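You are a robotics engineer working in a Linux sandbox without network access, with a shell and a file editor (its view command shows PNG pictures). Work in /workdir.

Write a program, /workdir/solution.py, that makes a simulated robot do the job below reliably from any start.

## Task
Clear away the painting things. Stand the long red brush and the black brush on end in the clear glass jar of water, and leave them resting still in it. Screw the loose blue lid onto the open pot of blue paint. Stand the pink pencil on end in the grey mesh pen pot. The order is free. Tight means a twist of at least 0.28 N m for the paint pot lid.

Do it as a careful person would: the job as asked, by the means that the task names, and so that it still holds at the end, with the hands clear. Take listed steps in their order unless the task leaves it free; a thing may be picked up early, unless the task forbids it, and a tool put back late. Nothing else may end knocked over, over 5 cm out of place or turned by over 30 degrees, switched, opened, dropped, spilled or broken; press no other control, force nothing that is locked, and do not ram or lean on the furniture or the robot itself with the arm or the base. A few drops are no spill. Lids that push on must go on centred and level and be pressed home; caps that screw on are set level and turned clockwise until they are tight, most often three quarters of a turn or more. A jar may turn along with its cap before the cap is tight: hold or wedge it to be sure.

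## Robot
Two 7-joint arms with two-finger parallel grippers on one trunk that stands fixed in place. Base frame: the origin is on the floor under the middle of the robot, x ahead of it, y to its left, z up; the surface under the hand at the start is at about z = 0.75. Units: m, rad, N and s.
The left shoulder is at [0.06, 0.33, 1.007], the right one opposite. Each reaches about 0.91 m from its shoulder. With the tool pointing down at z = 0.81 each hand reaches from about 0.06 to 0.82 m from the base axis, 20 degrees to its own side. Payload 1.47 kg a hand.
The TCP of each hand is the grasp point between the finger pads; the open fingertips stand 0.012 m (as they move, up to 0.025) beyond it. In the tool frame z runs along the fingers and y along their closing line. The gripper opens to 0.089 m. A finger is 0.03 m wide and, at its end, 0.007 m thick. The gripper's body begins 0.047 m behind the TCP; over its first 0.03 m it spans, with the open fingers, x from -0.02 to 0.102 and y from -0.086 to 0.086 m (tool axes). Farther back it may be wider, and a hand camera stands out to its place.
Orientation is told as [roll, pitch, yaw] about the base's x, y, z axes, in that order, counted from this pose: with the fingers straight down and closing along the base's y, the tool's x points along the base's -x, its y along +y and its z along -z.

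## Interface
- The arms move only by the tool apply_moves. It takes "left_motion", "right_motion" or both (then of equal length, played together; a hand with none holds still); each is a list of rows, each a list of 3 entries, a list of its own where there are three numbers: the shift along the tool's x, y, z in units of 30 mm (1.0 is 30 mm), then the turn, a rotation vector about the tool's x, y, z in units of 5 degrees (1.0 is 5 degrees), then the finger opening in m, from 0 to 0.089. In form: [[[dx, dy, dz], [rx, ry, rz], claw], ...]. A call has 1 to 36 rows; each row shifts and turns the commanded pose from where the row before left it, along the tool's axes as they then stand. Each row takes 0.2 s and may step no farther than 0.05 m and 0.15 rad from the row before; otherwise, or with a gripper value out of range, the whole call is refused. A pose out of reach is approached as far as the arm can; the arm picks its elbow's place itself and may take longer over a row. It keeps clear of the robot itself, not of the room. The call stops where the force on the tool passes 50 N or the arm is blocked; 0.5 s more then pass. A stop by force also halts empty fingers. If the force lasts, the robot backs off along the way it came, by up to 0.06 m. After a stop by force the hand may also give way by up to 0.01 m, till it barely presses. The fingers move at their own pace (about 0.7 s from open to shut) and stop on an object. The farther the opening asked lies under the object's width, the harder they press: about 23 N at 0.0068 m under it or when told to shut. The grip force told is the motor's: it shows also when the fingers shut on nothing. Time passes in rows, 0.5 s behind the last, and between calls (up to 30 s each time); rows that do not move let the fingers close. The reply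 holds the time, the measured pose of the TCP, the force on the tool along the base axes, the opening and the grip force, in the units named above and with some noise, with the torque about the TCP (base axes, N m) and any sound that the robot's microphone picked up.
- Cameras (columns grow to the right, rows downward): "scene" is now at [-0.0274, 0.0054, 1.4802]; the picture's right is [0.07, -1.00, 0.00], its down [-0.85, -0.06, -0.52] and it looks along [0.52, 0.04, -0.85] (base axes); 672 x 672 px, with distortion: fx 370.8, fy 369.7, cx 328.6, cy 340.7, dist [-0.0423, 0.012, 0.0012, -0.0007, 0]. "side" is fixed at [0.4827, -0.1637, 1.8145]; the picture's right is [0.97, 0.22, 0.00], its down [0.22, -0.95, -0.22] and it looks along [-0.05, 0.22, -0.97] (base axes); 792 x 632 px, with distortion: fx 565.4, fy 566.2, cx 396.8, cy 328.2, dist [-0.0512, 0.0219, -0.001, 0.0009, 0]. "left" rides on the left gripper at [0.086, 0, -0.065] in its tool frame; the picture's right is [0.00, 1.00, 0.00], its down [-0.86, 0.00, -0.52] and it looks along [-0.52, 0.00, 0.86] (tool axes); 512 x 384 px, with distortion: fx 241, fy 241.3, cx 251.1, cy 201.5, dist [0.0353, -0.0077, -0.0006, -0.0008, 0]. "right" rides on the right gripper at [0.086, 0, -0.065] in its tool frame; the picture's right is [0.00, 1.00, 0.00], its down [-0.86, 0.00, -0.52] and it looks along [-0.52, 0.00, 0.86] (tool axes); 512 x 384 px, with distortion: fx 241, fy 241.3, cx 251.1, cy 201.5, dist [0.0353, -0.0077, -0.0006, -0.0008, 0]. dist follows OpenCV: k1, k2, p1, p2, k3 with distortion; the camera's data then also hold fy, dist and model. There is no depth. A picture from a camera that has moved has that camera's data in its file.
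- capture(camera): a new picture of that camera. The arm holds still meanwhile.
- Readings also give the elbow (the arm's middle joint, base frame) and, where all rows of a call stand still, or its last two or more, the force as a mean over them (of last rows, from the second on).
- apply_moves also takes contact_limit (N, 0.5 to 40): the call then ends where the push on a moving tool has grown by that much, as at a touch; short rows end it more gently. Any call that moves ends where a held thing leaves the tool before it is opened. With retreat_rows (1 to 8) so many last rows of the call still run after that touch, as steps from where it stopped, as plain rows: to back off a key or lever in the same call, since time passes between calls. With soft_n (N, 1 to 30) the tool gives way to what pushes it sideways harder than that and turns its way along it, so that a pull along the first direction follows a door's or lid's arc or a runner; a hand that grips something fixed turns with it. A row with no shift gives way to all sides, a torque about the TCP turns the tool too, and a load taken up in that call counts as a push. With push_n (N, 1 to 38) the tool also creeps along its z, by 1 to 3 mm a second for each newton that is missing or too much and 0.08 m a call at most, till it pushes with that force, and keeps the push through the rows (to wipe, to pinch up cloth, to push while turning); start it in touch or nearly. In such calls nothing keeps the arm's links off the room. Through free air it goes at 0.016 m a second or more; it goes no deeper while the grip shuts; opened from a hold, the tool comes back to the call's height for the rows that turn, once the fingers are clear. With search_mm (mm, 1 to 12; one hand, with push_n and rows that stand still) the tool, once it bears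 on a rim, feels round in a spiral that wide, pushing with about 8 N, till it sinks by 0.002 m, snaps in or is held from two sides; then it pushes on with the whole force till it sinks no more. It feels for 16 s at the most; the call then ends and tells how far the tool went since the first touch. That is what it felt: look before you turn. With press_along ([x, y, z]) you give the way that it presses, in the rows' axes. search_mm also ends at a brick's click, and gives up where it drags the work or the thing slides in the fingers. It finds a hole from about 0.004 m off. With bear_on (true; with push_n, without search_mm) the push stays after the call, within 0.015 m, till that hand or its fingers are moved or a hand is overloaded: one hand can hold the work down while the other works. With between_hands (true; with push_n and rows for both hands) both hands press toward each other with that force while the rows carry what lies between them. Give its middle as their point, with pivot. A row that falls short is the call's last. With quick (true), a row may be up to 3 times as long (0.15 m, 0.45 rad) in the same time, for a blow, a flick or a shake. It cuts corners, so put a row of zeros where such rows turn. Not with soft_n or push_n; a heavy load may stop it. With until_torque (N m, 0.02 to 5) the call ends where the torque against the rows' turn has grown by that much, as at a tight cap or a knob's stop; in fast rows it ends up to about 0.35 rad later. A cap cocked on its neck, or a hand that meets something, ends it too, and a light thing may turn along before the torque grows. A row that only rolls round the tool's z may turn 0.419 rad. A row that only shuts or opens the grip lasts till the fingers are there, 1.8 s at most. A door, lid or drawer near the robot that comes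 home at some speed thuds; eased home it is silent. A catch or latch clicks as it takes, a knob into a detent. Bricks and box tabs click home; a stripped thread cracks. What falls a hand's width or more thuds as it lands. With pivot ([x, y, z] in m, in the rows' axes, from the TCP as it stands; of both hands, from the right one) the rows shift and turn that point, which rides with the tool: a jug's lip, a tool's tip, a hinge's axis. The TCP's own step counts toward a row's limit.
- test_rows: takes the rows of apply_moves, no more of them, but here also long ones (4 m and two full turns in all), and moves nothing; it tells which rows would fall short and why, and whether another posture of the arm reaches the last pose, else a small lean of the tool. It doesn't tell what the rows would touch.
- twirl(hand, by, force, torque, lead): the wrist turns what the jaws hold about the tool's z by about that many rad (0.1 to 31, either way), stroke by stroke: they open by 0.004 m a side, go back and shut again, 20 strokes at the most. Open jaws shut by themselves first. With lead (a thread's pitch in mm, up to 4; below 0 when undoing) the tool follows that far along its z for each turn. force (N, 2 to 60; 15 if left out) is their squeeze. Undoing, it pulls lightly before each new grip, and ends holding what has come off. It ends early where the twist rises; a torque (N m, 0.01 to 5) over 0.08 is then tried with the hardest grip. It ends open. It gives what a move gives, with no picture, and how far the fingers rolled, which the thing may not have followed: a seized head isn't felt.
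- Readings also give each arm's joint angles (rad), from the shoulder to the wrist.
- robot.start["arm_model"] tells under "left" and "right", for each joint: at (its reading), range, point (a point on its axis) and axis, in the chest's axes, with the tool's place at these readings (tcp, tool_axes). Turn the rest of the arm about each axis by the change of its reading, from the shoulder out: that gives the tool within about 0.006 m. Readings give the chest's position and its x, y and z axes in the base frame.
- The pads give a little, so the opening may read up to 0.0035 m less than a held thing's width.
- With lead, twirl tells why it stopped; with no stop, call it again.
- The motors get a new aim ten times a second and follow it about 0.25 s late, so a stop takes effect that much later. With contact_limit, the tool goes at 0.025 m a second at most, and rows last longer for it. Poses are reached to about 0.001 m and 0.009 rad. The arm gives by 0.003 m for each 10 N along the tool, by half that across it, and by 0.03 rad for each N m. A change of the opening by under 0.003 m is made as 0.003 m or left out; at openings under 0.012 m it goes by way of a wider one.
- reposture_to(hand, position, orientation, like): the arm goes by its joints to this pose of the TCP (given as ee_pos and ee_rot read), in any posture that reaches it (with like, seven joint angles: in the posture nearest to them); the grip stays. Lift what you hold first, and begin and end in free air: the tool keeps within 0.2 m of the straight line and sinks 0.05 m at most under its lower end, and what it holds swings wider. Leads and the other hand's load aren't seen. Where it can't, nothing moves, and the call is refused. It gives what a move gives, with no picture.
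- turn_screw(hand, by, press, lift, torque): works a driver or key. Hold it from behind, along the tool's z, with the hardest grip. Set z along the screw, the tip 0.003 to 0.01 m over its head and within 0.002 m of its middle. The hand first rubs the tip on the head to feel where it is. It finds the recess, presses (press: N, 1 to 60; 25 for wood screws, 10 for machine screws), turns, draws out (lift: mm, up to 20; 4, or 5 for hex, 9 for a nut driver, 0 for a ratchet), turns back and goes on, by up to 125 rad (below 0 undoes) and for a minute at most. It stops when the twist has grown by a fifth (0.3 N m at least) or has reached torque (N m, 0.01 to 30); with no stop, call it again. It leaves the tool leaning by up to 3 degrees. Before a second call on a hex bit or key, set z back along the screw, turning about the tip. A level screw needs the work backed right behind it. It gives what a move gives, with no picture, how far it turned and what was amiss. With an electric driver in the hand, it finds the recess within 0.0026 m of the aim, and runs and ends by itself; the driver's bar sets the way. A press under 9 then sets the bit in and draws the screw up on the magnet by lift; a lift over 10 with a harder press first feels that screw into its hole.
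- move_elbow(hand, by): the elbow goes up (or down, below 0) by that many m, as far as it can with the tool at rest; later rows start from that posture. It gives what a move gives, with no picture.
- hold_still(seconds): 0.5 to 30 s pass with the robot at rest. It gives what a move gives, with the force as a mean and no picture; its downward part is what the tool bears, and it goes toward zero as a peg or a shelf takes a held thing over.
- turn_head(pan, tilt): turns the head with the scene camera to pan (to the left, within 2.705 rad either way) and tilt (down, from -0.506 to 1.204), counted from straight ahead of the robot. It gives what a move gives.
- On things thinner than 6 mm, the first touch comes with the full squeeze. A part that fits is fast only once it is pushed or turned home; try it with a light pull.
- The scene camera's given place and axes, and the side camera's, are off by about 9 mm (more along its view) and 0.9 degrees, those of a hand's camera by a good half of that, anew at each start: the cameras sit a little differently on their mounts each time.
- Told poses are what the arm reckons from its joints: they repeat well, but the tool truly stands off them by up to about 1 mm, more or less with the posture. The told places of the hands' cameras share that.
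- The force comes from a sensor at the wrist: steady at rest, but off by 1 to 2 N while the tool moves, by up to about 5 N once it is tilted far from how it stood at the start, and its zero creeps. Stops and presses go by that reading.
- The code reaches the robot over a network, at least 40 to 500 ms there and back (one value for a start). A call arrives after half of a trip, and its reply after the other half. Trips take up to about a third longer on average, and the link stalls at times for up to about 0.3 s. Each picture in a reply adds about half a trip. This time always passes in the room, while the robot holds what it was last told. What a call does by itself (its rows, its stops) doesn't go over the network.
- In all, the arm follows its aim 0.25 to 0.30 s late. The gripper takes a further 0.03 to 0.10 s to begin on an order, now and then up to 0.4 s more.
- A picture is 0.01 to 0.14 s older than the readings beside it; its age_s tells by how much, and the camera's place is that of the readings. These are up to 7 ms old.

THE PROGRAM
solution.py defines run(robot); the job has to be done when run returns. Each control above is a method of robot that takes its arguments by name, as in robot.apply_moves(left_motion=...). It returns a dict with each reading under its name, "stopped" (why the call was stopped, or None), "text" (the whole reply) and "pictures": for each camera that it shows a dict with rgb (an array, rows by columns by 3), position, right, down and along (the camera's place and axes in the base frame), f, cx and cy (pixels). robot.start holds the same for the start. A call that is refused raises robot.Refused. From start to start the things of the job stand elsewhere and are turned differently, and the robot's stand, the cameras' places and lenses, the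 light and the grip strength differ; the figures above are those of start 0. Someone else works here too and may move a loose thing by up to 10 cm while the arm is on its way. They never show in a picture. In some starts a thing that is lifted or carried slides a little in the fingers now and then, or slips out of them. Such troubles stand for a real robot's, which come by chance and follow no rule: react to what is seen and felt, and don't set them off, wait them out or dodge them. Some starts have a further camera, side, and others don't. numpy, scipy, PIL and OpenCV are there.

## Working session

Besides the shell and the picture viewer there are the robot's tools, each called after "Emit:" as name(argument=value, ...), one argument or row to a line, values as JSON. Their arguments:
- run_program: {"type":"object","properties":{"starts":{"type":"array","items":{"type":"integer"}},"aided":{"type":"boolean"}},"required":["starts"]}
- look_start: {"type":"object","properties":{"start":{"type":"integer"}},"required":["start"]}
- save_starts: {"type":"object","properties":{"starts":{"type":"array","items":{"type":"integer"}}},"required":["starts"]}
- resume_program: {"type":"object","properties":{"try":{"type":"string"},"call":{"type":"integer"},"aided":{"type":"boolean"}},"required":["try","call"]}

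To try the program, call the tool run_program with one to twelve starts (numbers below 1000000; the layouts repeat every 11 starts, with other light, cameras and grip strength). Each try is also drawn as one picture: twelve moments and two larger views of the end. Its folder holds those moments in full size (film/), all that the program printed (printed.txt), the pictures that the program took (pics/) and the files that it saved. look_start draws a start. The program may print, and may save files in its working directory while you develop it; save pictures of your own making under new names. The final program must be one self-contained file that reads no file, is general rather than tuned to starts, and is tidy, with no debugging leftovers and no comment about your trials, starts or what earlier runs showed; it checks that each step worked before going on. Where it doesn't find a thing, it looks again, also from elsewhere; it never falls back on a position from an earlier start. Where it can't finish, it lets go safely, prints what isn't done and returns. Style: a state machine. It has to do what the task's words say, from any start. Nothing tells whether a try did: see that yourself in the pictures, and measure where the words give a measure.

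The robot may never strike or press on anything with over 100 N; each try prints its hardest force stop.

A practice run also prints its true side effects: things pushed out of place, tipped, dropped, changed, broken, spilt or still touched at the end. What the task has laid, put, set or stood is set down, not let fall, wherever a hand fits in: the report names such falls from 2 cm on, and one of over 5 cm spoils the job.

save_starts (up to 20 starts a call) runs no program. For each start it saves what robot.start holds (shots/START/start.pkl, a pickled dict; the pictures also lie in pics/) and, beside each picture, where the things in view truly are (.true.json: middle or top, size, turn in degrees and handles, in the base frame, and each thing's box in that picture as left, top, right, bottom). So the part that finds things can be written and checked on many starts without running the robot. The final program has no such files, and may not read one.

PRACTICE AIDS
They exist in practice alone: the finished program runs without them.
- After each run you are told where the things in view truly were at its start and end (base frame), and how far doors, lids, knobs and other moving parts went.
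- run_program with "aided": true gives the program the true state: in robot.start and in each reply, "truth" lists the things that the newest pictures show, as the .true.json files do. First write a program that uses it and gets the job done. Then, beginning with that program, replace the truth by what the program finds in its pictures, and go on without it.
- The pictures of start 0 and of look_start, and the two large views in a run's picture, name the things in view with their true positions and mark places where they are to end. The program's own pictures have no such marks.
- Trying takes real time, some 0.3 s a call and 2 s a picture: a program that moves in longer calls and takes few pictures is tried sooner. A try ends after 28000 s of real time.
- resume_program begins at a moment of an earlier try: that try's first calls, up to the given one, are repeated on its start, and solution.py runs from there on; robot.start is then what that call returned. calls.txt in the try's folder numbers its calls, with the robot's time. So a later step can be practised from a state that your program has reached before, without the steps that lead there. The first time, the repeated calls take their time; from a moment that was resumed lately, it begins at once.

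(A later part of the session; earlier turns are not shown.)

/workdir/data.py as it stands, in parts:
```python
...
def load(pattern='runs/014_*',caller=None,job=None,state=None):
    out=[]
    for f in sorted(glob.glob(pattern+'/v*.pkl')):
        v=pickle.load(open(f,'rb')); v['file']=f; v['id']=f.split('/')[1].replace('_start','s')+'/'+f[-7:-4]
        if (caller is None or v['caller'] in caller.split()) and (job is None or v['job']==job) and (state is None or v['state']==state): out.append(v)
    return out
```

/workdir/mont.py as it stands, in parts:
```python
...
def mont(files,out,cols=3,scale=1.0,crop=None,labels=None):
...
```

```bash
cd /workdir; cat src/70_handling.py src/75_lid.py
```

```text
# ----------------------------------------------------------------------------- handling

HOVER = 0.125


class Handling:
    """What the work on the lid and the work on the sticks have in common."""

    def __init__(self, body, scene, planner, eyes):
        self.body, self.scene, self.planner, self.eyes = body, scene, planner, eyes

    def reach_for(self, name, routes):
        """Hovers over the thing and looks, anew if it has moved. Returns the arm and its way down."""
        for _ in range(4):
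            choice = routes()
            plans = [self.planner.plans(arm, choice) for arm in self.body.arms.values()]
            if not any(plans):
                return None, None
            plans = min(filter(None, plans), key=lambda found: found[0].cost)
            arm = plans[0].arm
            self.planner.park(self.body.other(arm))
            plan = self.planner.begin(plans, f"reach the {name}")
            self.eyes.refresh(self.eyes.take(arm), name)
            for route in routes():
                distance, angle = route.poses[-1].gap(plan.route.poses[-1])
                if route.detail == plan.route.detail and route.cost < math.inf and distance < 0.02 and angle < 0.2:
                    return arm, route
        raise Setback(f"the {name} does not stay in one place")

    def lay_down(self, arm):
        """Lays what the hand holds on a free stretch of the table and goes up again."""
        load = arm.load
        height = (load.balls[:, 2] + load.balls[:, 3]).max()
        spots = [(x, y) for x in np.arange(0.40, 0.65, 0.03) for y in np.arange(-0.42, 0.43, 0.03)]
        routes = []
        for angle in around(30):
            R = tool_axes(-UP, heading(angle))
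            places = np.array([at_height(spot, height) for spot in spots])
            thing, hand = place_balls(load.balls, places, R), place_balls(arm.shape(), places, R)
            gap = self.scene.clearance(hand, ("table",))
            cost = (squeeze(gap, 0.04) + squeeze(self.scene.clearance(thing, ("table",)), 0.08)
                    + 4 * np.linalg.norm(places - arm.pose.p, axis=1) + 0.3 * arm.pose.gap(Pose(places, R))[1])
            free = (gap > 0.015) & (self.scene.clutter_gap(thing) > 0.012)
            routes += [Route(cost[i], [Pose(places[i] + HOVER * UP, R), Pose(places[i], R)], None)
                       for i in np.flatnonzero(free)]
        hover, down = self.planner.begin(self.planner.plans(arm, routes), f"lay the {load.name} down").route.poses
        self.eyes.refresh(self.eyes.take(arm), None)
        if self.scene.tightness(arm.shape(), [hover, down], 0.004, 0.004, ("table",)) == math.inf:
            raise Setback("the free place is taken")
        if not arm.feel(down.shifted(-0.03 * UP), step=0.005):
            raise Setback(f"the {load.name} does not meet the table")
        arm.release(arm.opening + 0.014)
        arm.go(hover)
        arm.set_fingers(WIDE_OPEN)

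    def withdraw(self, arm):
        """Takes a low hand up to free air, backwards first if that is the freer way."""
        start = arm.pose
        rise = max(0.0, TABLE + 0.22 - start.p[2]) * UP
        if arm.load is None:
            arm.set_fingers(max(arm.claw, arm.opening + 0.012 * arm.holds()))
            ways = [[start.backed(by), start.backed(by).shifted(rise)] for by in (0.0, 0.04, 0.08)]
        else:
            ways = [[start.shifted(rise + 0.04 * UP * (abs(start.R[2, 2]) < 0.9))]]

        def room(way):
            path = subdivide([start] + way, 0.01, 0.1)
            balls = place_balls(arm.shape(), np.array([a.p for a in path]), start.R)
            gaps = np.minimum(self.scene.clearance(balls), gap_between(balls, self.body.other(arm).balls()))
            return np.minimum(gaps - 0.01, 0.0).sum()

        if rise.any():
            arm.move(*max(ways, key=room), step=0.01, contact_limit=10)
        if arm.load is None:
            arm.set_fingers(WIDE_OPEN)


LID = ROUNDS["lid"]
LID_OPENING, LID_SQUEEZE = 0.062, 0.03
LID_IN_HAND = 0.0115
LID_TOP_ON_RIM = 0.062
LID_TOP_SEATED = 0.057
LID_TOP_SCREWED = 0.054
MOST_TURN = rad(450)
TIGHT_AIM = 0.45
TIGHT_ENOUGH = 0.38
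Stroke = namedtuple("Stroke", "heading first last")


class LidWork(Handling):
    """Puts the lid on the paint pot and screws it tight."""

    def _grip_lid(self, name, ways):
        """Grips the lid from above. Each of the ways begins with a pose over it and the grasp."""
        def routes():
            return [Route(self.scene.tightness(hand_balls(LID_OPENING), way, 0.003, 0.02, ("table", name)), way, k)
                    for k, way in enumerate(ways())]

        arm, route = self.reach_for(name, routes)
        if arm is None:
            raise Setback(f"no hand gets at the {name}")
        hover, grasp = route.poses[:2]
        arm.set_fingers(LID_OPENING)
        arm.go(hover, grasp.shifted(0.022 * UP))
        arm.go(grasp, step=0.005, contact_limit=4)
        if abs(arm.set_fingers(LID_SQUEEZE) - 2 * LID.radius) > 0.003:
            raise Setback("the fingers did not close on the lid")
        return arm, route.poses

    def take(self):
        def ways():
            for angle in around(15):
                grasp = Pose(at_height(self.scene.rounds["lid"], LID.height + LID_IN_HAND), tool_axes(-UP, heading(angle)))
                yield [grasp.shifted(0.1 * UP), grasp]

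        arm, (hover, _) = self._grip_lid("lid", ways)
        self._note_lid(arm, arm.pose.local(at_height(self.scene.rounds.pop("lid"), LID.height)))
        arm.go(hover)
        return arm

    @staticmethod
    def _note_lid(arm, top):
        arm.load = Load("lid", top, np.column_stack([ring(top + (0, 0, 0.006), 0.018, 12), np.full(12, 0.006)]))

    def _see_held_lid(self, arm, view):
        """The middle of the lid's top in the base frame, if the lid still lies well in the fingers."""
        disc = fit_lid(view, arm.pose.world(arm.load.place)) if arm.holds() else None
        if disc is None:
            raise Setback("the lid is no longer in the hand")
        top = arm.pose.local(disc.centre)
        self._note_lid(arm, top)
        if disc.tilt > rad(4) or abs(top[0]) > 0.008 or abs(top[2] - LID_IN_HAND) > 0.006:
            raise Setback("the lid has slid in the fingers")
        return disc.centre

    def seat(self, arm):
        """Sets the lid level onto the pot's neck. Returns how far the wrist may turn from there."""
        route = self._plan_over_pot(arm)
        for attempt in range(8):
            hover, view = route.poses[0], self.eyes.take(arm)
            top = self._see_held_lid(arm, view)
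            self.eyes.refresh(view, "open pot")
            over_rim = at_height(self.scene.rounds["open pot"], LID_TOP_ON_RIM + 0.004)
            if np.linalg.norm((over_rim - top)[:2]) > 0.015:
                route = self._plan_over_pot(arm)
                continue
            arm.settle(Pose(arm.pose.p + over_rim - top, hover.R))
            if arm.feel(arm.aim.shifted(-0.016 * UP), step=0.001, force=3.0):
                if self._is_seated(arm):
                    return route.detail
                if attempt >= 2:
                    arm.move(arm.aim, arm.aim, arm.aim, push_n=8, search_mm=4)
                    if self._is_seated(arm):
                        return route.detail
            arm.go(Pose(at_height(arm.pose.p, hover.p[2] - TABLE), hover.R))
        raise Setback("the lid does not go onto the pot")

    def _plan_over_pot(self, arm):
        """Goes over the pot, turned so that the wrist has room for a long turn of the lid."""
        place, routes = at_height(self.scene.rounds["open pot"], LID_TOP_SCREWED + LID_IN_HAND), []
        for angle, turn in itertools.product(around(10), np.radians([200, 100, 40])):
            seated = Pose(place, tool_axes(-UP, heading(angle)))
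            way = [seated.shifted(0.055 * UP)] + [seated.turned(-part * UP, place) for part in np.linspace(0, turn, 5)]
            cost = self.scene.tightness(hand_balls(LID_OPENING), way, 0.003, 0.015, ("open pot",))
            routes.append(Route(cost - turn, way, turn))
        return self.planner.begin(self.planner.plans(arm, routes), "get the lid over the pot").route

    def _is_seated(self, arm):
        height = self._see_held_lid(arm, self.eyes.take(arm))[2] - TABLE
        return LID_TOP_SCREWED - 0.002 < height < (LID_TOP_ON_RIM + LID_TOP_SEATED) / 2

    def start_thread(self, arm, turn):
        """Turns the lid most of the way down, pressing so that the table holds the pot back."""
        axis, start = arm.pose.world(arm.load.place), arm.aim
        turning = [start.turned(-part * UP, axis) for part in np.linspace(0, turn, 26)]
        arm.move(*[start] * 4, *turning, turn=0.15, push_n=12)
        self.scene.rounds.pop("open pot")
        self.scene.rounds["closed pot"] = arm.pose.world(arm.load.place)[:2]
        arm.release(LID_OPENING)
        arm.go(arm.aim.shifted(0.06 * UP))
        arm.set_fingers(WIDE_OPEN)
        self._check_lid(arm, LID_TOP_SEATED + 0.002)

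    def _check_lid(self, arm, highest):
        """Makes sure that the lid sits level on the pot and no higher than it should."""
        disc = fit_lid(self.eyes.take(arm), at_height(self.scene.rounds["closed pot"], LID_TOP_SCREWED))
        if disc is None or disc.tilt > rad(5) or not LID_TOP_SCREWED - 0.003 < disc.centre[2] - TABLE < highest:
            raise Setback("the lid does not sit right on the pot")
        self.scene.rounds["closed pot"] = disc.centre[:2]

    def _holding_route(self, pot, angle):
        """The hand that holds the pot comes in low along the heading, its camera on top."""
        u, pitch = heading(angle), rad(25)
        low, past = 0.003 + FINGER_HALF_WIDTH * math.cos(pitch), 0.010 - FINGER_HALF_WIDTH * math.sin(pitch)
        hold = Pose(at_height(pot, low) + past * u, tool_axes(math.cos(pitch) * u - math.sin(pitch) * UP, UP))
        hold = hold.backed(fingertip(0.052))
        before = hold.shifted(0.03 * UP - 0.06 * u)
        way = [before.shifted(0.12 * UP), before, hold]
        return Route(self.scene.tightness(hand_balls(0.07), way, 0.004, 0.02, ("table", "closed pot")), way, angle)

    def _turning_route(self, pot, stroke):
        """The hand that turns the lid leans away from the other one and swings round the pot's axis."""
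        u, lean, axis = heading(stroke.heading), rad(22), at_height(pot, 0.044)
        grip = Pose(axis, tool_axes(-math.sin(lean) * u - math.cos(lean) * UP, u)).backed(fingertip(0.047))
        first, last = grip.turned(stroke.first * UP, axis), grip.turned(stroke.last * UP, axis)
        way = [first.backed(0.1).shifted(0.04 * u), first.backed(0.03), first, last, last.backed(0.09)]
        cost = self.scene.tightness(hand_balls(LID_OPENING), way, 0.004, 0.02, ("closed pot",))
        return Route(cost - 2 * (stroke.first - stroke.last), way, stroke)

    def _tightening_plans(self, pot):
        """Pairs of plans, for the holding arm and the turning arm, the best first."""
        holding = [self._holding_route(pot, angle) for angle in around(10)]
        turning = [self._turning_route(pot, Stroke(route.detail, rad(first), rad(last)))
                   for route in holding if route.cost < math.inf for first, last in ((17, -17), (17, -1), (1, -17))]
        pairs = []
        for holder in self.body.arms.values():
            turner = self.body.other(holder)
            holds = {plan.route.detail: plan for plan in self.planner.plans(holder, holding, tries=24)}
            wanted = [route for route in turning if route.detail.heading in holds]
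            for turn in self.planner.plans(turner, wanted, most=120, tries=20):
                hold = holds[turn.route.detail.heading]
                links = self.planner.arm_balls(turner, turn.postures)[:, :LINK_BALLS].reshape(-1, 4)
                gap = gap_between(self.planner.arm_balls(holder, hold.postures), links).min()
                if gap > 0.03:
                    pairs.append((hold.cost + turn.cost + squeeze(gap, 0.08), hold, turn))
        return [pair[1:] for pair in sorted(pairs, key=lambda pair: pair[0])]

    def roomy_place(self):
        """The nearest place to which the pot can go straight and where both hands get at it."""
        pot, kind = self.scene.rounds["closed pot"], ROUNDS["closed pot"]
        for distance in (0.03, 0.06, 0.09, 0.12):
            found = []
            for angle in around(30):
                place = pot + distance * heading(angle)[:2]
                path = np.array(ball_chain(at_height(pot, 0.02), at_height(place, 0.02), kind.radius, 8))
                if self.scene.clearance(path, ("table", "closed pot")) > 0.008 and self.scene.clutter_gap(path[-1:]) > 0:
                    found += [(hold.cost + turn.cost, angle) for hold, turn in self._tightening_plans(place)[:1]]
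            if found:
                return pot + distance * heading(min(found)[1])[:2]
        raise Setback("there is no room for two hands at the paint pot")

    def move_pot(self, place):
        """Takes the closed pot by its lid and moves it, barely off the table, to the place."""
        def ways():
            for angle in around(15):
                start, end = (Pose(at_height(xy, LID_TOP_SCREWED + LID_IN_HAND), tool_axes(-UP, heading(angle)))
                              for xy in (self.scene.rounds["closed pot"], place))
                yield [start.shifted(0.07 * UP), start, end, end.shifted(0.06 * UP)]

        arm, (_, _, end, away) = self._grip_lid("closed pot", ways)
        arm.go(arm.aim.shifted(0.004 * UP), end.shifted(0.004 * UP), step=0.006)
        arm.feel(end.shifted(-0.01 * UP))
        self.scene.rounds["closed pot"] = place
        arm.release(LID_OPENING)
        arm.go(away)
        arm.set_fingers(WIDE_OPEN)
        self._check_lid(arm, LID_TOP_SEATED + 0.002)

    def tighten(self):
        """Holds the pot with one hand and turns the lid with the other. Returns the twist, or None without room."""
        planned = self.scene.rounds["closed pot"]
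        for hold, turn in self._tightening_plans(planned)[:5]:
            holder, turner = hold.arm, turn.arm
            self.planner.park(holder)
            if (self.planner.travel(turn) and turner.reaches(*turn.route.poses[1:])
                    and self.planner.travel(hold) and holder.reaches(*hold.route.poses[1:])):
                break
        else:
            return None
        turner.set_fingers(LID_OPENING)
        holder.set_fingers(0.07)
        self.eyes.refresh(self.eyes.take(turner), "closed pot")
        pot = self.scene.rounds["closed pot"]
        holding, turning = self._holding_route(pot, hold.route.detail), self._turning_route(pot, turn.route.detail)
        if np.linalg.norm(pot - planned) > 0.015 or holding.cost + turning.cost == math.inf:
            raise Setback("the paint pot has been moved")
        holder.go(*holding.poses[:2])
        holder.go(holding.poses[2], step=0.01, contact_limit=4)
        if abs(holder.set_fingers(0.035) - 0.051) > 0.004:
            raise Setback("the fingers did not close on the paint pot")
        self.eyes.refresh(self.eyes.take(turner), "closed pot")
        twist = self._turn_till_tight(holder, turner, self._turning_route(self.scene.rounds["closed pot"], turning.detail))
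        turner.go(turner.aim.backed(0.09))
        holder.set_fingers(0.07)
        holder.go(*holding.poses[1::-1])
        for arm in (holder, turner):
            arm.set_fingers(WIDE_OPEN)
        self._check_lid(turner, LID_TOP_SCREWED + 0.002)
        return twist

    def _turn_till_tight(self, holder, turner, route):
        near, first = route.poses[1:3]
        axis, stroke = at_height(self.scene.rounds["closed pot"], 0.0), route.detail.first - route.detail.last
        turner.go(near)
        for _ in range(int(MOST_TURN / stroke)):
            turner.go(first, step=0.01, contact_limit=6)
            unloaded = turner.twist_about(axis) - holder.twist_about(axis)
            if abs(turner.set_fingers(LID_SQUEEZE) - 2 * LID.radius) > 0.003:
                raise Setback("the fingers did not close on the lid")
            turned = twist = most = 0.0
            while turned < stroke and twist < TIGHT_AIM:
                turned = min(stroke, turned + rad(6 if twist < 0.2 else 3))
                turner.go(first.turned(-turned * UP, axis))
                twist = (turner.twist_about(axis) - holder.twist_about(axis) - unloaded) / 2
                most = max(most, twist)
            turner.set_fingers(LID_OPENING)
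            if most > TIGHT_ENOUGH:
                return most
            turner.go(turner.aim.backed(0.015), first.backed(0.015))
        raise Setback("the lid turns on and on without getting tight")
```

```bash
cd /workdir; cat src/80_sticks.py src/90_machine.py exp/stub.py exp/trace.py data.py mont.py
```

```text
STICK_OPENING = 0.02
Stance = namedtuple("Stance", "azimuth aside roll")


class StickWork(Handling):
    """Picks the pencil and the brushes off the table and stands them in their vessels."""

    def _grasp_routes(self, name, grips, either_way):
        stick, routes = self.scene.sticks[name], []
        for (rank, grip), flipped in itertools.product(enumerate(grips), (False, True)[:1 + either_way]):
            way = stick.reversed() if flipped else stick
            grasp = Pose(at_height(way.point(grip), fingertip(0.012) + 0.0006), tool_axes(-UP, way.direction))
            poses = [grasp.shifted(0.15 * UP + 0.02 * way.direction), grasp.shifted(0.11 * UP), grasp]
            cost = self.scene.tightness(hand_balls(STICK_OPENING), poses, 0.003, 0.015, ("table", name))
            routes.append(Route(cost + 0.2 * rank, poses, (grip, flipped)))
        return routes

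    def take(self, name):
        """Picks the stick up by its handle. Returns the arm, or None if no hand gets at the handle."""
        return self._pick(name, lambda: self._grasp_routes(name, STICKS[name].grips, name == "pencil"))

    def shift(self, name):
        """Moves the stick, held wherever there is room, to where its handle can be taken."""
        length = STICKS[name].length
        grips = sorted(np.arange(0.02, length - 0.015, 0.015), key=lambda grip: abs(grip - length / 2))
        arm = self._pick(name, lambda: self._grasp_routes(name, grips, True))
        if arm is None:
            raise Setback(f"no hand gets at the {name}")
        self.lay_down(arm)

    def _pick(self, name, routes):
        arm, route = self.reach_for(name, routes)
        if arm is None:
            return None
        _, above, grasp = route.poses
        arm.set_fingers(STICK_OPENING)
        arm.go(above, grasp.shifted(0.014 * UP))
        touched = arm.feel(grasp.shifted(-0.005 * UP), step=0.0015)
        if not touched or arm.pose.p[2] > grasp.p[2] + 0.003:
            raise Setback(f"the fingers do not reach the table beside the {name}")
        arm.go(Pose(arm.pose.p + 0.0006 * UP, grasp.R))
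        if not 0.004 < arm.set_fingers(0.0) < 2 * STICKS[name].radius + 0.003:
            raise Setback(f"the fingers did not close on the {name}")
        stick = self.scene.sticks.pop(name)
        stick = stick.reversed() if route.detail[1] else stick
        self._note_stick(arm, name, Stick(*(arm.pose.local(stick) * (1, 0, 1))))
        arm.go(above)
        self.eyes.take(arm)
        return arm

    @staticmethod
    def _note_stick(arm, name, held):
        arm.load = Load(name, held, held.balls(STICKS[name].radius))

    def _standing_route(self, arm, stance):
        """Foot first through the vessel's mouth, down to a lean against the rim, and away."""
        held, kind = arm.load.place, STICKS[arm.load.name]
        vessel, xy = ROUNDS[kind.vessel], self.scene.rounds[kind.vessel]
        u, side = heading(stance.azimuth), stance.aside * heading(stance.azimuth + math.pi / 2)
        reach = math.sqrt((vessel.bore - kind.radius - 0.004) ** 2 - stance.aside ** 2)
        foot = at_height(xy, vessel.floor + 0.002) + side - 0.45 * reach * u
        lean = unit(at_height(xy, vessel.height) + side + reach * u - foot)
        R = rotation(stance.roll * lean) @ tool_axes(np.cross(lean, np.cross(u, lean)), lean)
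        R = R @ tool_axes(np.cross(held.direction, (0, 1, 0)), held.direction).T
        feet = [at_height(xy, vessel.height + 0.025) + side, at_height(xy, vessel.height - 0.015) + side, foot]
        inward = [Pose(place - R @ held.foot, R) for place in feet]
        outward = [inward[-1].backed(0.045), inward[-1].backed(0.055).shifted(0.09 * UP)]
        cost = abs(stance.roll) + 25 * abs(stance.aside)
        cost += self.scene.tightness(arm.load.balls, inward, 0.002, 0.009, ("table", kind.vessel))
        if cost < math.inf:
            cost += self.scene.tightness(hand_balls(0.024), inward + outward, 0.004, 0.025)
        return Route(cost, inward + outward, stance)

    def stand(self, arm):
        """Stands the held stick in its vessel while the other hand's camera watches."""
        name, watcher = arm.load.name, self.body.other(arm)
        vessel = STICKS[name].vessel
        stances = [Stance(*values) for values in itertools.product(
            around(20), (0.0, -0.008, 0.008, -0.014, 0.014), np.radians([0, -25, 25, -50, 50]))]
        for _ in range(4):
            self.planner.park(watcher)
            routes = [self._standing_route(arm, stance) for stance in stances]
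            plan = self.planner.begin(self.planner.plans(arm, routes, most=150, tries=8), f"the {vessel}")
            keep_off = self.planner.arm_balls(arm, plan.postures).reshape(-1, 4)
            view = self.eyes.look_across(watcher, vessel, [Stick(*arm.pose.world(arm.load.place))],
                                         arm.pose.R[:, 1], keep_off)
            route = self._line_up(arm, plan.route, view)
            if route and self._insert(arm, route):
                break
        else:
            raise Setback(f"the {name} does not go into the {vessel}")
        self.scene.sticks[name] = Stick(*arm.pose.world(arm.load.place))
        arm.release(0.024)
        arm.go(route.poses[3], step=0.015)
        arm.go(route.poses[4])
        arm.set_fingers(WIDE_OPEN)
        return watcher

    def _line_up(self, arm, planned, view):
        """Corrects the route till the picture shows the foot over the mouth. None if it needs a new plan."""
        name = arm.load.name
        for _ in range(3):
            seen = find_held(view, name, arm.pose, arm.load.place) if arm.holds() else None
            if seen is None:
                raise Setback(f"the {name} is not to be seen in the hand")
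            self._note_stick(arm, name, seen.place)
            self.eyes.refresh(view, STICKS[name].vessel)
            route = self._standing_route(arm, planned.detail)
            distance, angle = route.poses[0].gap(planned.poses[0])
            if route.cost == math.inf or distance > 0.025 or angle > 0.2 or not arm.reaches(*route.poses):
                return None
            correction = np.linalg.norm(route.poses[0].world(seen.place.foot) - arm.pose.world(seen.place.foot))
            arm.go(route.poses[0])
            if correction < 0.008:
                return route
            view = self.eyes.take(self.body.other(arm))
        return None

    def _insert(self, arm, route):
        """Lowers the stick till its foot stands. Takes it out again if it is not in the vessel."""
        over, mouth, down = route.poses[:3]
        vessel = STICKS[arm.load.name].vessel
        planned = self.scene.rounds[vessel]
        touched = arm.feel(mouth, down.shifted(0.008 * UP), step=0.005) or arm.feel(down.shifted(-0.014 * UP))
        if not arm.holds():
            raise Setback(f"the {arm.load.name} has slipped out of the fingers")
        seen = follow_round(self.eyes.take(self.body.other(arm)), vessel, planned, True)
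        if touched and arm.pose.p[2] < down.p[2] + 0.012 and seen and np.linalg.norm(seen.place - planned) < 0.008:
            self.scene.rounds[vessel] = seen.place
            return True
        arm.go(*[pose for pose in (mouth, over) if pose.p[2] > arm.pose.p[2]], step=0.015)
        return False

    def check(self, watcher, name):
        """Makes sure that the stick stands in its vessel and has come to rest."""
        vessel, before = STICKS[name].vessel, None
        for _ in range(5):
            self.body.rest(1.5)
            view = self.eyes.take(watcher)
            seen = find_standing(view, name, self.scene.rounds[vessel])
            if seen is None:
                break
            self.scene.sticks[name] = seen.place
            if before and np.linalg.norm(seen.place.top - before.place.top) < 0.003:
                return
            before = seen
        raise Setback(f"the {name} is not seen to rest in the {vessel}")


# ------------------------------------------------------------------------ state machine

JOBS = {
    "lid": "screw the lid tight onto the paint pot",
    "pencil": "stand the pencil in the pen pot",
    "black brush": "stand the black brush in the jar",
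    "red brush": "stand the red brush in the jar",
}
MOST_ATTEMPTS = 6
MOST_SETBACKS = 24
State = enum.Enum("State", "CALIBRATE SURVEY CHOOSE TAKE_LID SEAT_LID START_THREAD TIGHTEN SHIFT_POT RETURN_POT "
                           "TAKE_STICK SHIFT_STICK STAND_STICK CHECK_STICK RECOVER FINISH DONE")


class ClearAway:
    """The job as a state machine. Each state is a method that returns the next state."""

    def __init__(self, robot):
        self.robot, self.body, self.scene = robot, Body(robot), Scene()
        self.planner = Planner(self.body, self.scene)
        self.eyes = Eyes(self.body, self.scene, self.planner)
        parts = self.body, self.scene, self.planner, self.eyes
        self.lid, self.sticks = LidWork(*parts), StickWork(*parts)
        self.done, self.attempts, self.setbacks = set(), Counter(), 0
        self.job = self.arm = self.pot_home = self.free_turn = None

    def run(self):
        state = State.CALIBRATE
        while state is not State.DONE:
            try:
                state = getattr(self, state.name.lower())()
            except (Setback, self.robot.Refused) as trouble:
                print(f"{state.name}: {trouble}")
                self.setbacks += 1
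                if state is State.FINISH:
                    break
                state = State.RECOVER if self.setbacks < MOST_SETBACKS else State.FINISH
        for job, words in JOBS.items():
            print("done:" if job in self.done else "NOT DONE:", words)

    def calibrate(self):
        for arm in self.body.arms.values():
            if arm.name not in self.eyes.corrections and self.attempts[arm.name] < 3:
                self.attempts[arm.name] += 1
                self.eyes.calibrate(arm)
        return State.SURVEY

    def survey(self):
        self.eyes.survey()
        for name in STICKS:
            standing = name in self.scene.sticks and self.scene.sticks[name].stands
            (self.done.add if standing else self.done.discard)(name)
        return State.CHOOSE

    def choose(self):
        rounds, sticks = self.scene.rounds, self.scene.sticks
        left = [job for job in JOBS if job not in self.done and self.attempts[job] < MOST_ATTEMPTS]
        if "lid" not in left and "closed pot" in rounds and self.pot_home is not None and self.attempts["pot"] < 3:
            return State.RETURN_POT
        if not left:
            return State.FINISH
        self.job = min(left, key=lambda job: self.attempts[job] // 3)
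        self.attempts[self.job] += 1
        if self.job == "lid" and "closed pot" in rounds:
            return State.TIGHTEN
        if self.job == "lid" and "lid" in rounds and "open pot" in rounds:
            return State.TAKE_LID
        if self.job in sticks and STICKS[self.job].vessel in rounds:
            return State.TAKE_STICK
        raise Setback(f"did not find what it takes to {JOBS[self.job]}")

    def take_lid(self):
        self.arm = self.lid.take()
        return State.SEAT_LID

    def seat_lid(self):
        self.free_turn = self.lid.seat(self.arm)
        return State.START_THREAD

    def start_thread(self):
        self.lid.start_thread(self.arm, self.free_turn)
        return State.TIGHTEN

    def tighten(self):
        twist = self.lid.tighten()
        if twist is None:
            return State.SHIFT_POT
        print(f"the lid is tight at a twist of {twist:.2f} N m")
        self.done.add("lid")
        return State.CHOOSE

    def shift_pot(self):
        if self.pot_home is None:
            self.pot_home = self.scene.rounds["closed pot"]
        self.lid.move_pot(self.lid.roomy_place())
        return State.CHOOSE

    def return_pot(self):
        self.attempts["pot"] += 1
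        self.lid.move_pot(self.pot_home)
        self.pot_home = None
        return State.CHOOSE

    def take_stick(self):
        self.arm = self.sticks.take(self.job)
        return State.STAND_STICK if self.arm else State.SHIFT_STICK

    def shift_stick(self):
        self.sticks.shift(self.job)
        return State.SURVEY

    def stand_stick(self):
        self.arm = self.sticks.stand(self.arm)
        return State.CHECK_STICK

    def check_stick(self):
        self.sticks.check(self.arm, self.job)
        self.done.add(self.job)
        return State.CHOOSE

    def recover(self):
        """Gets both hands up and empty, so that the table can be looked over afresh."""
        arms = sorted(self.body.arms.values(), key=lambda arm: -arm.pose.p[2])
        for arm in arms:
            arm.aim = arm.pose
            if not arm.holds():
                arm.load = None
            self.sticks.withdraw(arm)
        for arm in arms:
            if arm.load:
                self.planner.park(self.body.other(arm))
                self.sticks.lay_down(arm)
        return State.CALIBRATE

    def finish(self):
        self.recover()
        for arm in self.body.arms.values():
            self.planner.park(arm)
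        return State.DONE


def run(robot):
    ClearAway(robot).run()

# ---- dev: perception by truth
Disc=namedtuple('Disc','centre tilt')
def true_round(view,name):
    T=view.truth; on='lid' in T and 'pot' in T and np.hypot(*(np.array(T['lid']['centre'])-T['pot']['centre'])[:2])<0.005 and T['lid']['centre'][2]<0.8035
    t=T.get({'open pot':'pot','closed pot':'pot'}.get(name,name))
    if name=='closed pot' and t is None and 'lid' in T and T['lid']['centre'][2]>0.79: t=T['lid']; on=True
    if t is None or (name=='lid' and t['centre'][2]>0.77) or (name=='open pot' and on) or (name=='closed pot' and not on): return None
    return Sighting(1,np.array(t['centre'][:2]))
def true_stick(view,name):
    t=view.truth.get(name)
    if t is None: return None
    e=rad(t.get('tilt',0)); d=(heading(rad(t['yaw']))*math.cos(e)-UP*math.sin(abs(e)))*STICKS[name].length/2; c=np.array(t['centre'])
    return Stick(c+d,c-d)
def find_round(view,name): return true_round(view,name)
def follow_round(view,name,place,needed): return true_round(view,name)
def follow_stick(view,name,place,needed):
    s=true_stick(view,name)
    if s and s.middle[2]<0.76: return Sighting(1,Stick(at_height(s.foot,STICKS[name].radius),at_height(s.top,STICKS[name].radius)))
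def find_standing(view,name,xy):
    s=true_stick(view,name)
    if s and s.stands and s.middle[2]<0.87:
        if name=='pencil':
            o=Stick(s.middle+(s.foot-s.middle)*[-1,-1,1],s.middle+(s.top-s.middle)*[-1,-1,1])
            s=min((s,o),key=lambda k:np.linalg.norm(k.foot[:2]-xy))
        return Sighting(1,s)
def find_held(view,name,pose,guess):
    t=view.truth.get(name); log('      held',name,t and (pose.local(t['centre']),t['yaw'],t.get('tilt')),'guess',guess.middle)
    if t is None: return Sighting(1,guess)
    s=true_stick(view,name); o=Stick(s.middle+(s.foot-s.middle)*[-1,-1,1],s.middle+(s.top-s.middle)*[-1,-1,1])
    s=min((Stick(*(pose.local(k)*(1,0,1))) for k in (s,o)),key=lambda k:np.linalg.norm(k.foot-guess.foot))
    return Sighting(1,s)
def fit_lid(view,guess):
    t=view.truth.get('lid'); log('      lid',t and (t['centre'],t['yaw'],t.get('tilt')),'pot',view.truth.get('pot',{}).get('centre'),'guess',guess)
    return t and Disc(np.array(t['centre'])+UP*0.006,rad(t.get('tilt',0)))
def fit_mount(views,xy): return np.zeros(6)
def read_scene(views):
    rounds,sticks={},{}
    for v in views:
        for n in ROUNDS:
            s=true_round(v,n)
            if s: rounds[n]=s.place
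    if 'closed pot' in rounds: rounds.pop('open pot',None)
    for v in views:
        for n in STICKS:
            s=follow_stick(v,n,None,True) or (STICKS[n].vessel in rounds and find_standing(v,n,rounds[STICKS[n].vessel]))
            if s: sticks[n]=s.place
    return rounds,sticks
class Clutter:
    def __init__(s,views,scene): pass
    def distance(s,p): return np.maximum(0,np.minimum(np.minimum(0.76-p[...,0],p[...,0]-0.36),0.45-abs(p[...,1])))+0*p[...,0]+0.02*(p[...,2]>0.76)

# ---- dev: logging and saving of views
import pickle, time, builtins, traceback
np.set_printoptions(precision=4, suppress=True, linewidth=160)
NAMES={'art brush':'red brush','paste brush':'black brush','coloured pencil':'pencil','rinsing jar':'jar','pen pot':'pen pot','paint pot':'pot','paint pot lid':'lid'}
LOG=open('log.txt','w'); DEV={'n':0,'state':'','body':None}
def log(*a): print('%6.1f'%DEV['body'].readings['time'],*a,file=LOG,flush=True)
def truths(rep):
    return {NAMES[t['name']]:t for t in rep.get('truth',[]) if t['name'] in NAMES and not (t['name']=='coloured pencil' and t['centre'][0]>0.85)}
class Tap:
    def __init__(s,r): s.r=r; s.last=None; s.calls=0
    def __getattr__(s,k):
        v=getattr(s.r,k)
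        if k in('start','Refused'): return v
        def f(**kw):
            s.calls+=1
            try: rep=v(**kw)
            except s.r.Refused as e: log('   refused',k,str(e)[:200]); raise
            if k=='capture': s.last=rep
            if rep.get('stopped') and 'as much as was asked' not in rep['stopped']: log('   stopped',k,s.calls,rep['stopped'][:160])
            if k=='test_rows' and 'fall short' in rep['text']: log('   short',rep['text'][:200])
            for l in rep.get('text','').split('\n'):
                if 'sound' in l.lower() or 'heard' in l.lower(): log('   sound',s.calls,l[:160])
            return rep
        return f
_take=Eyes.take
def take(self,arm):
    v=_take(self,arm); rep=self.body.robot.last; v.truth=truths(rep); v.n=DEV['n']; DEV['n']+=1
    caller=traceback.extract_stack(limit=2)[0].name
    d=dict(picture=rep['pictures'][arm.name],truth=v.truth,all=rep.get('truth'),hand=arm.name,state=DEV['state'],caller=caller,balls=v.robot_balls,correction=self.corrections.get(arm.name),
        arms={a.name:dict(p=a.pose.p,R=a.pose.R,opening=a.opening,load=a.load and (a.load.name,np.array(a.load.place))) for a in self.body.arms.values()},
        rounds=dict(self.scene.rounds),sticks={k:np.array(s) for k,s in self.scene.sticks.items()},job=DEV.get('job'))
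    pickle.dump(d,open('v%03d.pkl'%v.n,'wb')); log('   view',v.n,arm.name,caller,'call',self.body.robot.calls)
    return v
Eyes.take=take
def wrap_state(name):
    f=getattr(ClearAway,name)
    def g(self):
        DEV['state']=name; DEV['job']=self.job; log(name.upper(),self.job,'call',self.robot.calls,'cpu %.0f'%time.process_time())
        try: return f(self)
        except Exception as e: log('!!',repr(e)); raise
    setattr(ClearAway,name,g)
for s in State:
    if s.name!='DONE': wrap_state(s.name.lower())
_begin=Planner.begin
def begin(self,plans,what):
    try: p=_begin(self,plans,what)
    except Setback:
        log('   noplan',what,len(plans),[round(float(self.room(q.arm,q.postures[:1])[0]),3) for q in plans[:6]],plans and self.room(plans[0].arm,plans[0].arm.posture[None])); raise
    if not what.startswith(('park','look down')): log('   plan',what,p.arm.name,'n',len(plans),'rank',[id(q) for q in plans].index(id(p)),'cost %.2f route %.2f'%(p.cost,p.route.cost),np.array(p.route.detail) if p.route.detail is not None else '')
    return p
Planner.begin=begin
def run(robot):
    m=ClearAway(Tap(robot)); DEV['body']=m.body; DEV['m']=m; m.run(); log('END cpu %.0f'%time.process_time())
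import glob,pickle,numpy as np
def load(pattern='runs/014_*',caller=None,job=None,state=None):
    out=[]
    for f in sorted(glob.glob(pattern+'/v*.pkl')):
        v=pickle.load(open(f,'rb')); v['file']=f; v['id']=f.split('/')[1].replace('_start','s')+'/'+f[-7:-4]
        if (caller is None or v['caller'] in caller.split()) and (job is None or v['job']==job) and (state is None or v['state']==state): out.append(v)
    return out
import sys
from PIL import Image, ImageDraw
def mont(files,out,cols=3,scale=1.0,crop=None,labels=None):
    ims=[]
    for f in files:
        im=Image.open(f).convert('RGB') if isinstance(f,str) else Image.fromarray(f)
        if crop: im=im.crop(crop)
        if scale!=1: im=im.resize((int(im.width*scale),int(im.height*scale)),Image.LANCZOS)
        ims.append(im)
    w=max(i.width for i in ims);h=max(i.height for i in ims)
    rows=(len(ims)+cols-1)//cols
    M=Image.new('RGB',(w*cols,h*rows))
    for k,i in enumerate(ims):
        M.paste(i,((k%cols)*w,(k//cols)*h))
        t=labels[k] if labels else (files[k][-40:] if isinstance(files[k],str) else str(k))
        ImageDraw.Draw(M).text(((k%cols)*w+3,(k//cols)*h+3),t,fill=(255,255,0))
    M.save(out)
if __name__=='__main__':
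    mont(sys.argv[4:],sys.argv[1],int(sys.argv[2]),float(sys.argv[3]))
```

```bash
cd /workdir; cat > v/m1.py <<'E'
import sys; sys.path.insert(0,'/workdir')
from data import load
from mont import mont
from collections import Counter
V=load('runs/01[24]_*')
print(len(V),Counter((v['state'],v['caller']) for v in V))
print(V[0]['picture'].keys())
print(V[5]['truth'])
S=[v for v in V if v['state']=='survey'][:4]
mont([v['picture']['rgb'] for v in S],'v/a.png',2,1.5,labels=[v['id'] for v in S])
E
python3 v/m1.py
```

```text
565 Counter({('calibrate', 'calibrate'): 120, ('survey', 'look_down'): 108, ('check_stick', 'check'): 64, ('take_stick', 'reach_for'): 47, ('take_stick', '_pick'): 37, ('stand_stick', 'look_across'): 33, ('stand_stick', '_insert'): 32, ('calibrate', 'look_down'): 24, ('tighten', 'tighten'): 24, ('seat_lid', 'seat'): 17, ('seat_lid', '_is_seated'): 17, ('take_lid', 'reach_for'): 12, ('start_thread', '_check_lid'): 12, ('tighten', '_check_lid'): 12, ('stand_stick', '_line_up'): 3, ('shift_stick', 'reach_for'): 1, ('shift_stick', '_pick'): 1, ('shift_stick', 'lay_down'): 1})
dict_keys(['position', 'right', 'down', 'along', 'f', 'cx', 'cy', 'fy', 'dist', 'model', 'age_s', 'rgb'])
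{'red brush': {'name': 'art brush', 'centre': [0.624, 0.241, 0.755], 'size': [0.225, 0.009, 0.01], 'yaw': 137.0, 'tilt': 0, 'foot_top_z': [0.75, 0.76]}, 'jar': {'name': 'rinsing jar', 'centre': [0.669, -0.089, 0.794], 'size': [0.066, 0.066, 0.088], 'yaw': 104.0, 'tilt': 0, 'foot_top_z': [0.75, 0.838]}, 'black brush': {'name': 'paste brush', 'centre': [0.63, -0.512, 0.754], 'size': [0.18, 0.007, 0.008], 'yaw': -43.0, 'tilt': 0, 'foot_top_z': [0.75, 0.758]}, 'pot': {'name': 'paint pot', 'centre': [0.555, -0.061, 0.775], 'size': [0.052, 0.052, 0.05], 'yaw': 73.0, 'tilt': 0, 'foot_top_z': [0.75, 0.8]}, 'pencil': {'name': 'coloured pencil', 'centre': [0.746, -0.196, 0.753], 'size': [0.15, 0.007, 0.006], 'yaw': -27.0, 'tilt': 0, 'foot_top_z': [0.75, 0.756]}, 'pen pot': {'name': 'pen pot', 'centre': [0.604, -0.33, 0.799], 'size': [0.08, 0.08, 0.098], 'yaw': -2.0, 'tilt': 0, 'foot_top_z': [0.75, 0.848]}, 'lid': {'name': 'paint pot lid', 'centre': [0.55, 0.1, 0.756], 'size': [0.048, 0.047, 0.012], 'yaw': -90.0, 'tilt': 0, 'foot_top_z': [0.75, 0.762]}}
```

View /workdir/v/a.png

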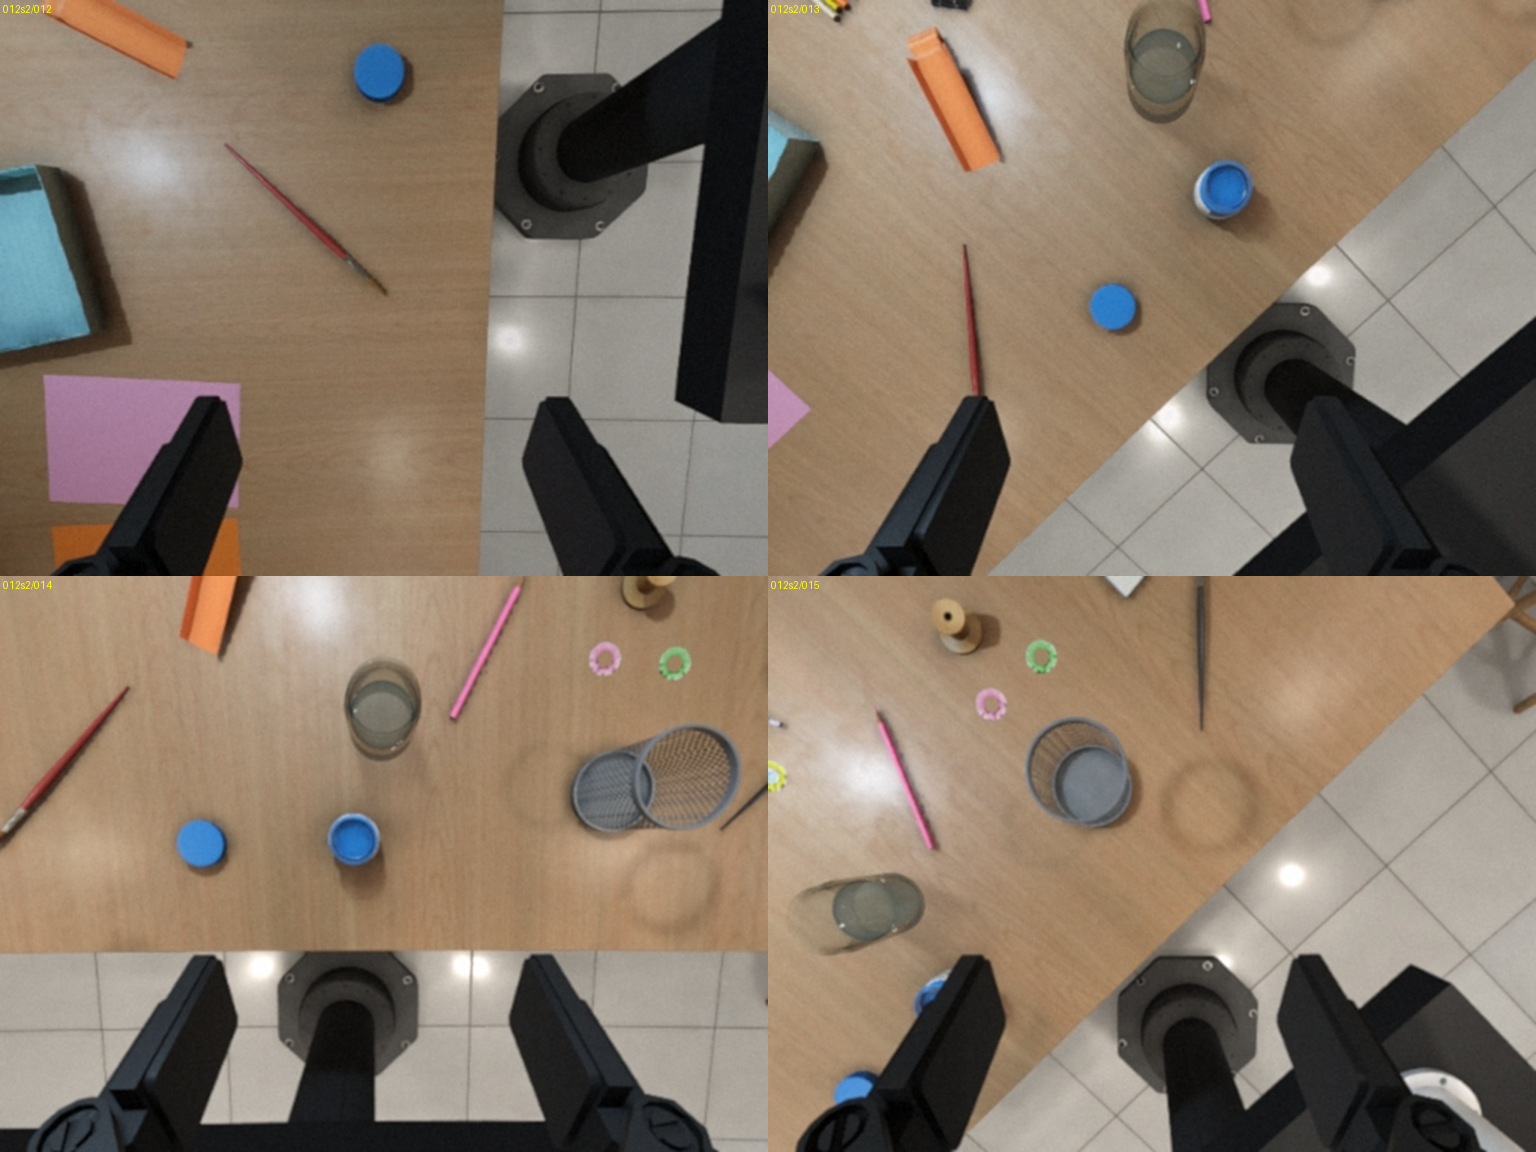

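```bash
cd /workdir; cat > v/m1.py <<'E'
import sys; sys.path.insert(0,'/workdir')
from data import load
from mont import mont
V=load('runs/014_start16')
S=[v for v in V if v['state'] in('take_lid','seat_lid','start_thread','tighten')]
mont([v['picture']['rgb'] for v in S],'v/a.png',3,1.0,labels=[v['id']+v['caller'] for v in S])
S=[v for v in V if v['state'] in('take_stick','stand_stick','check_stick')]
mont([v['picture']['rgb'] for v in S],'v/b.png',4,0.9,labels=[v['id']+v['caller'] for v in S])
E
python3 v/m1.py
```

```text
(no output)
```

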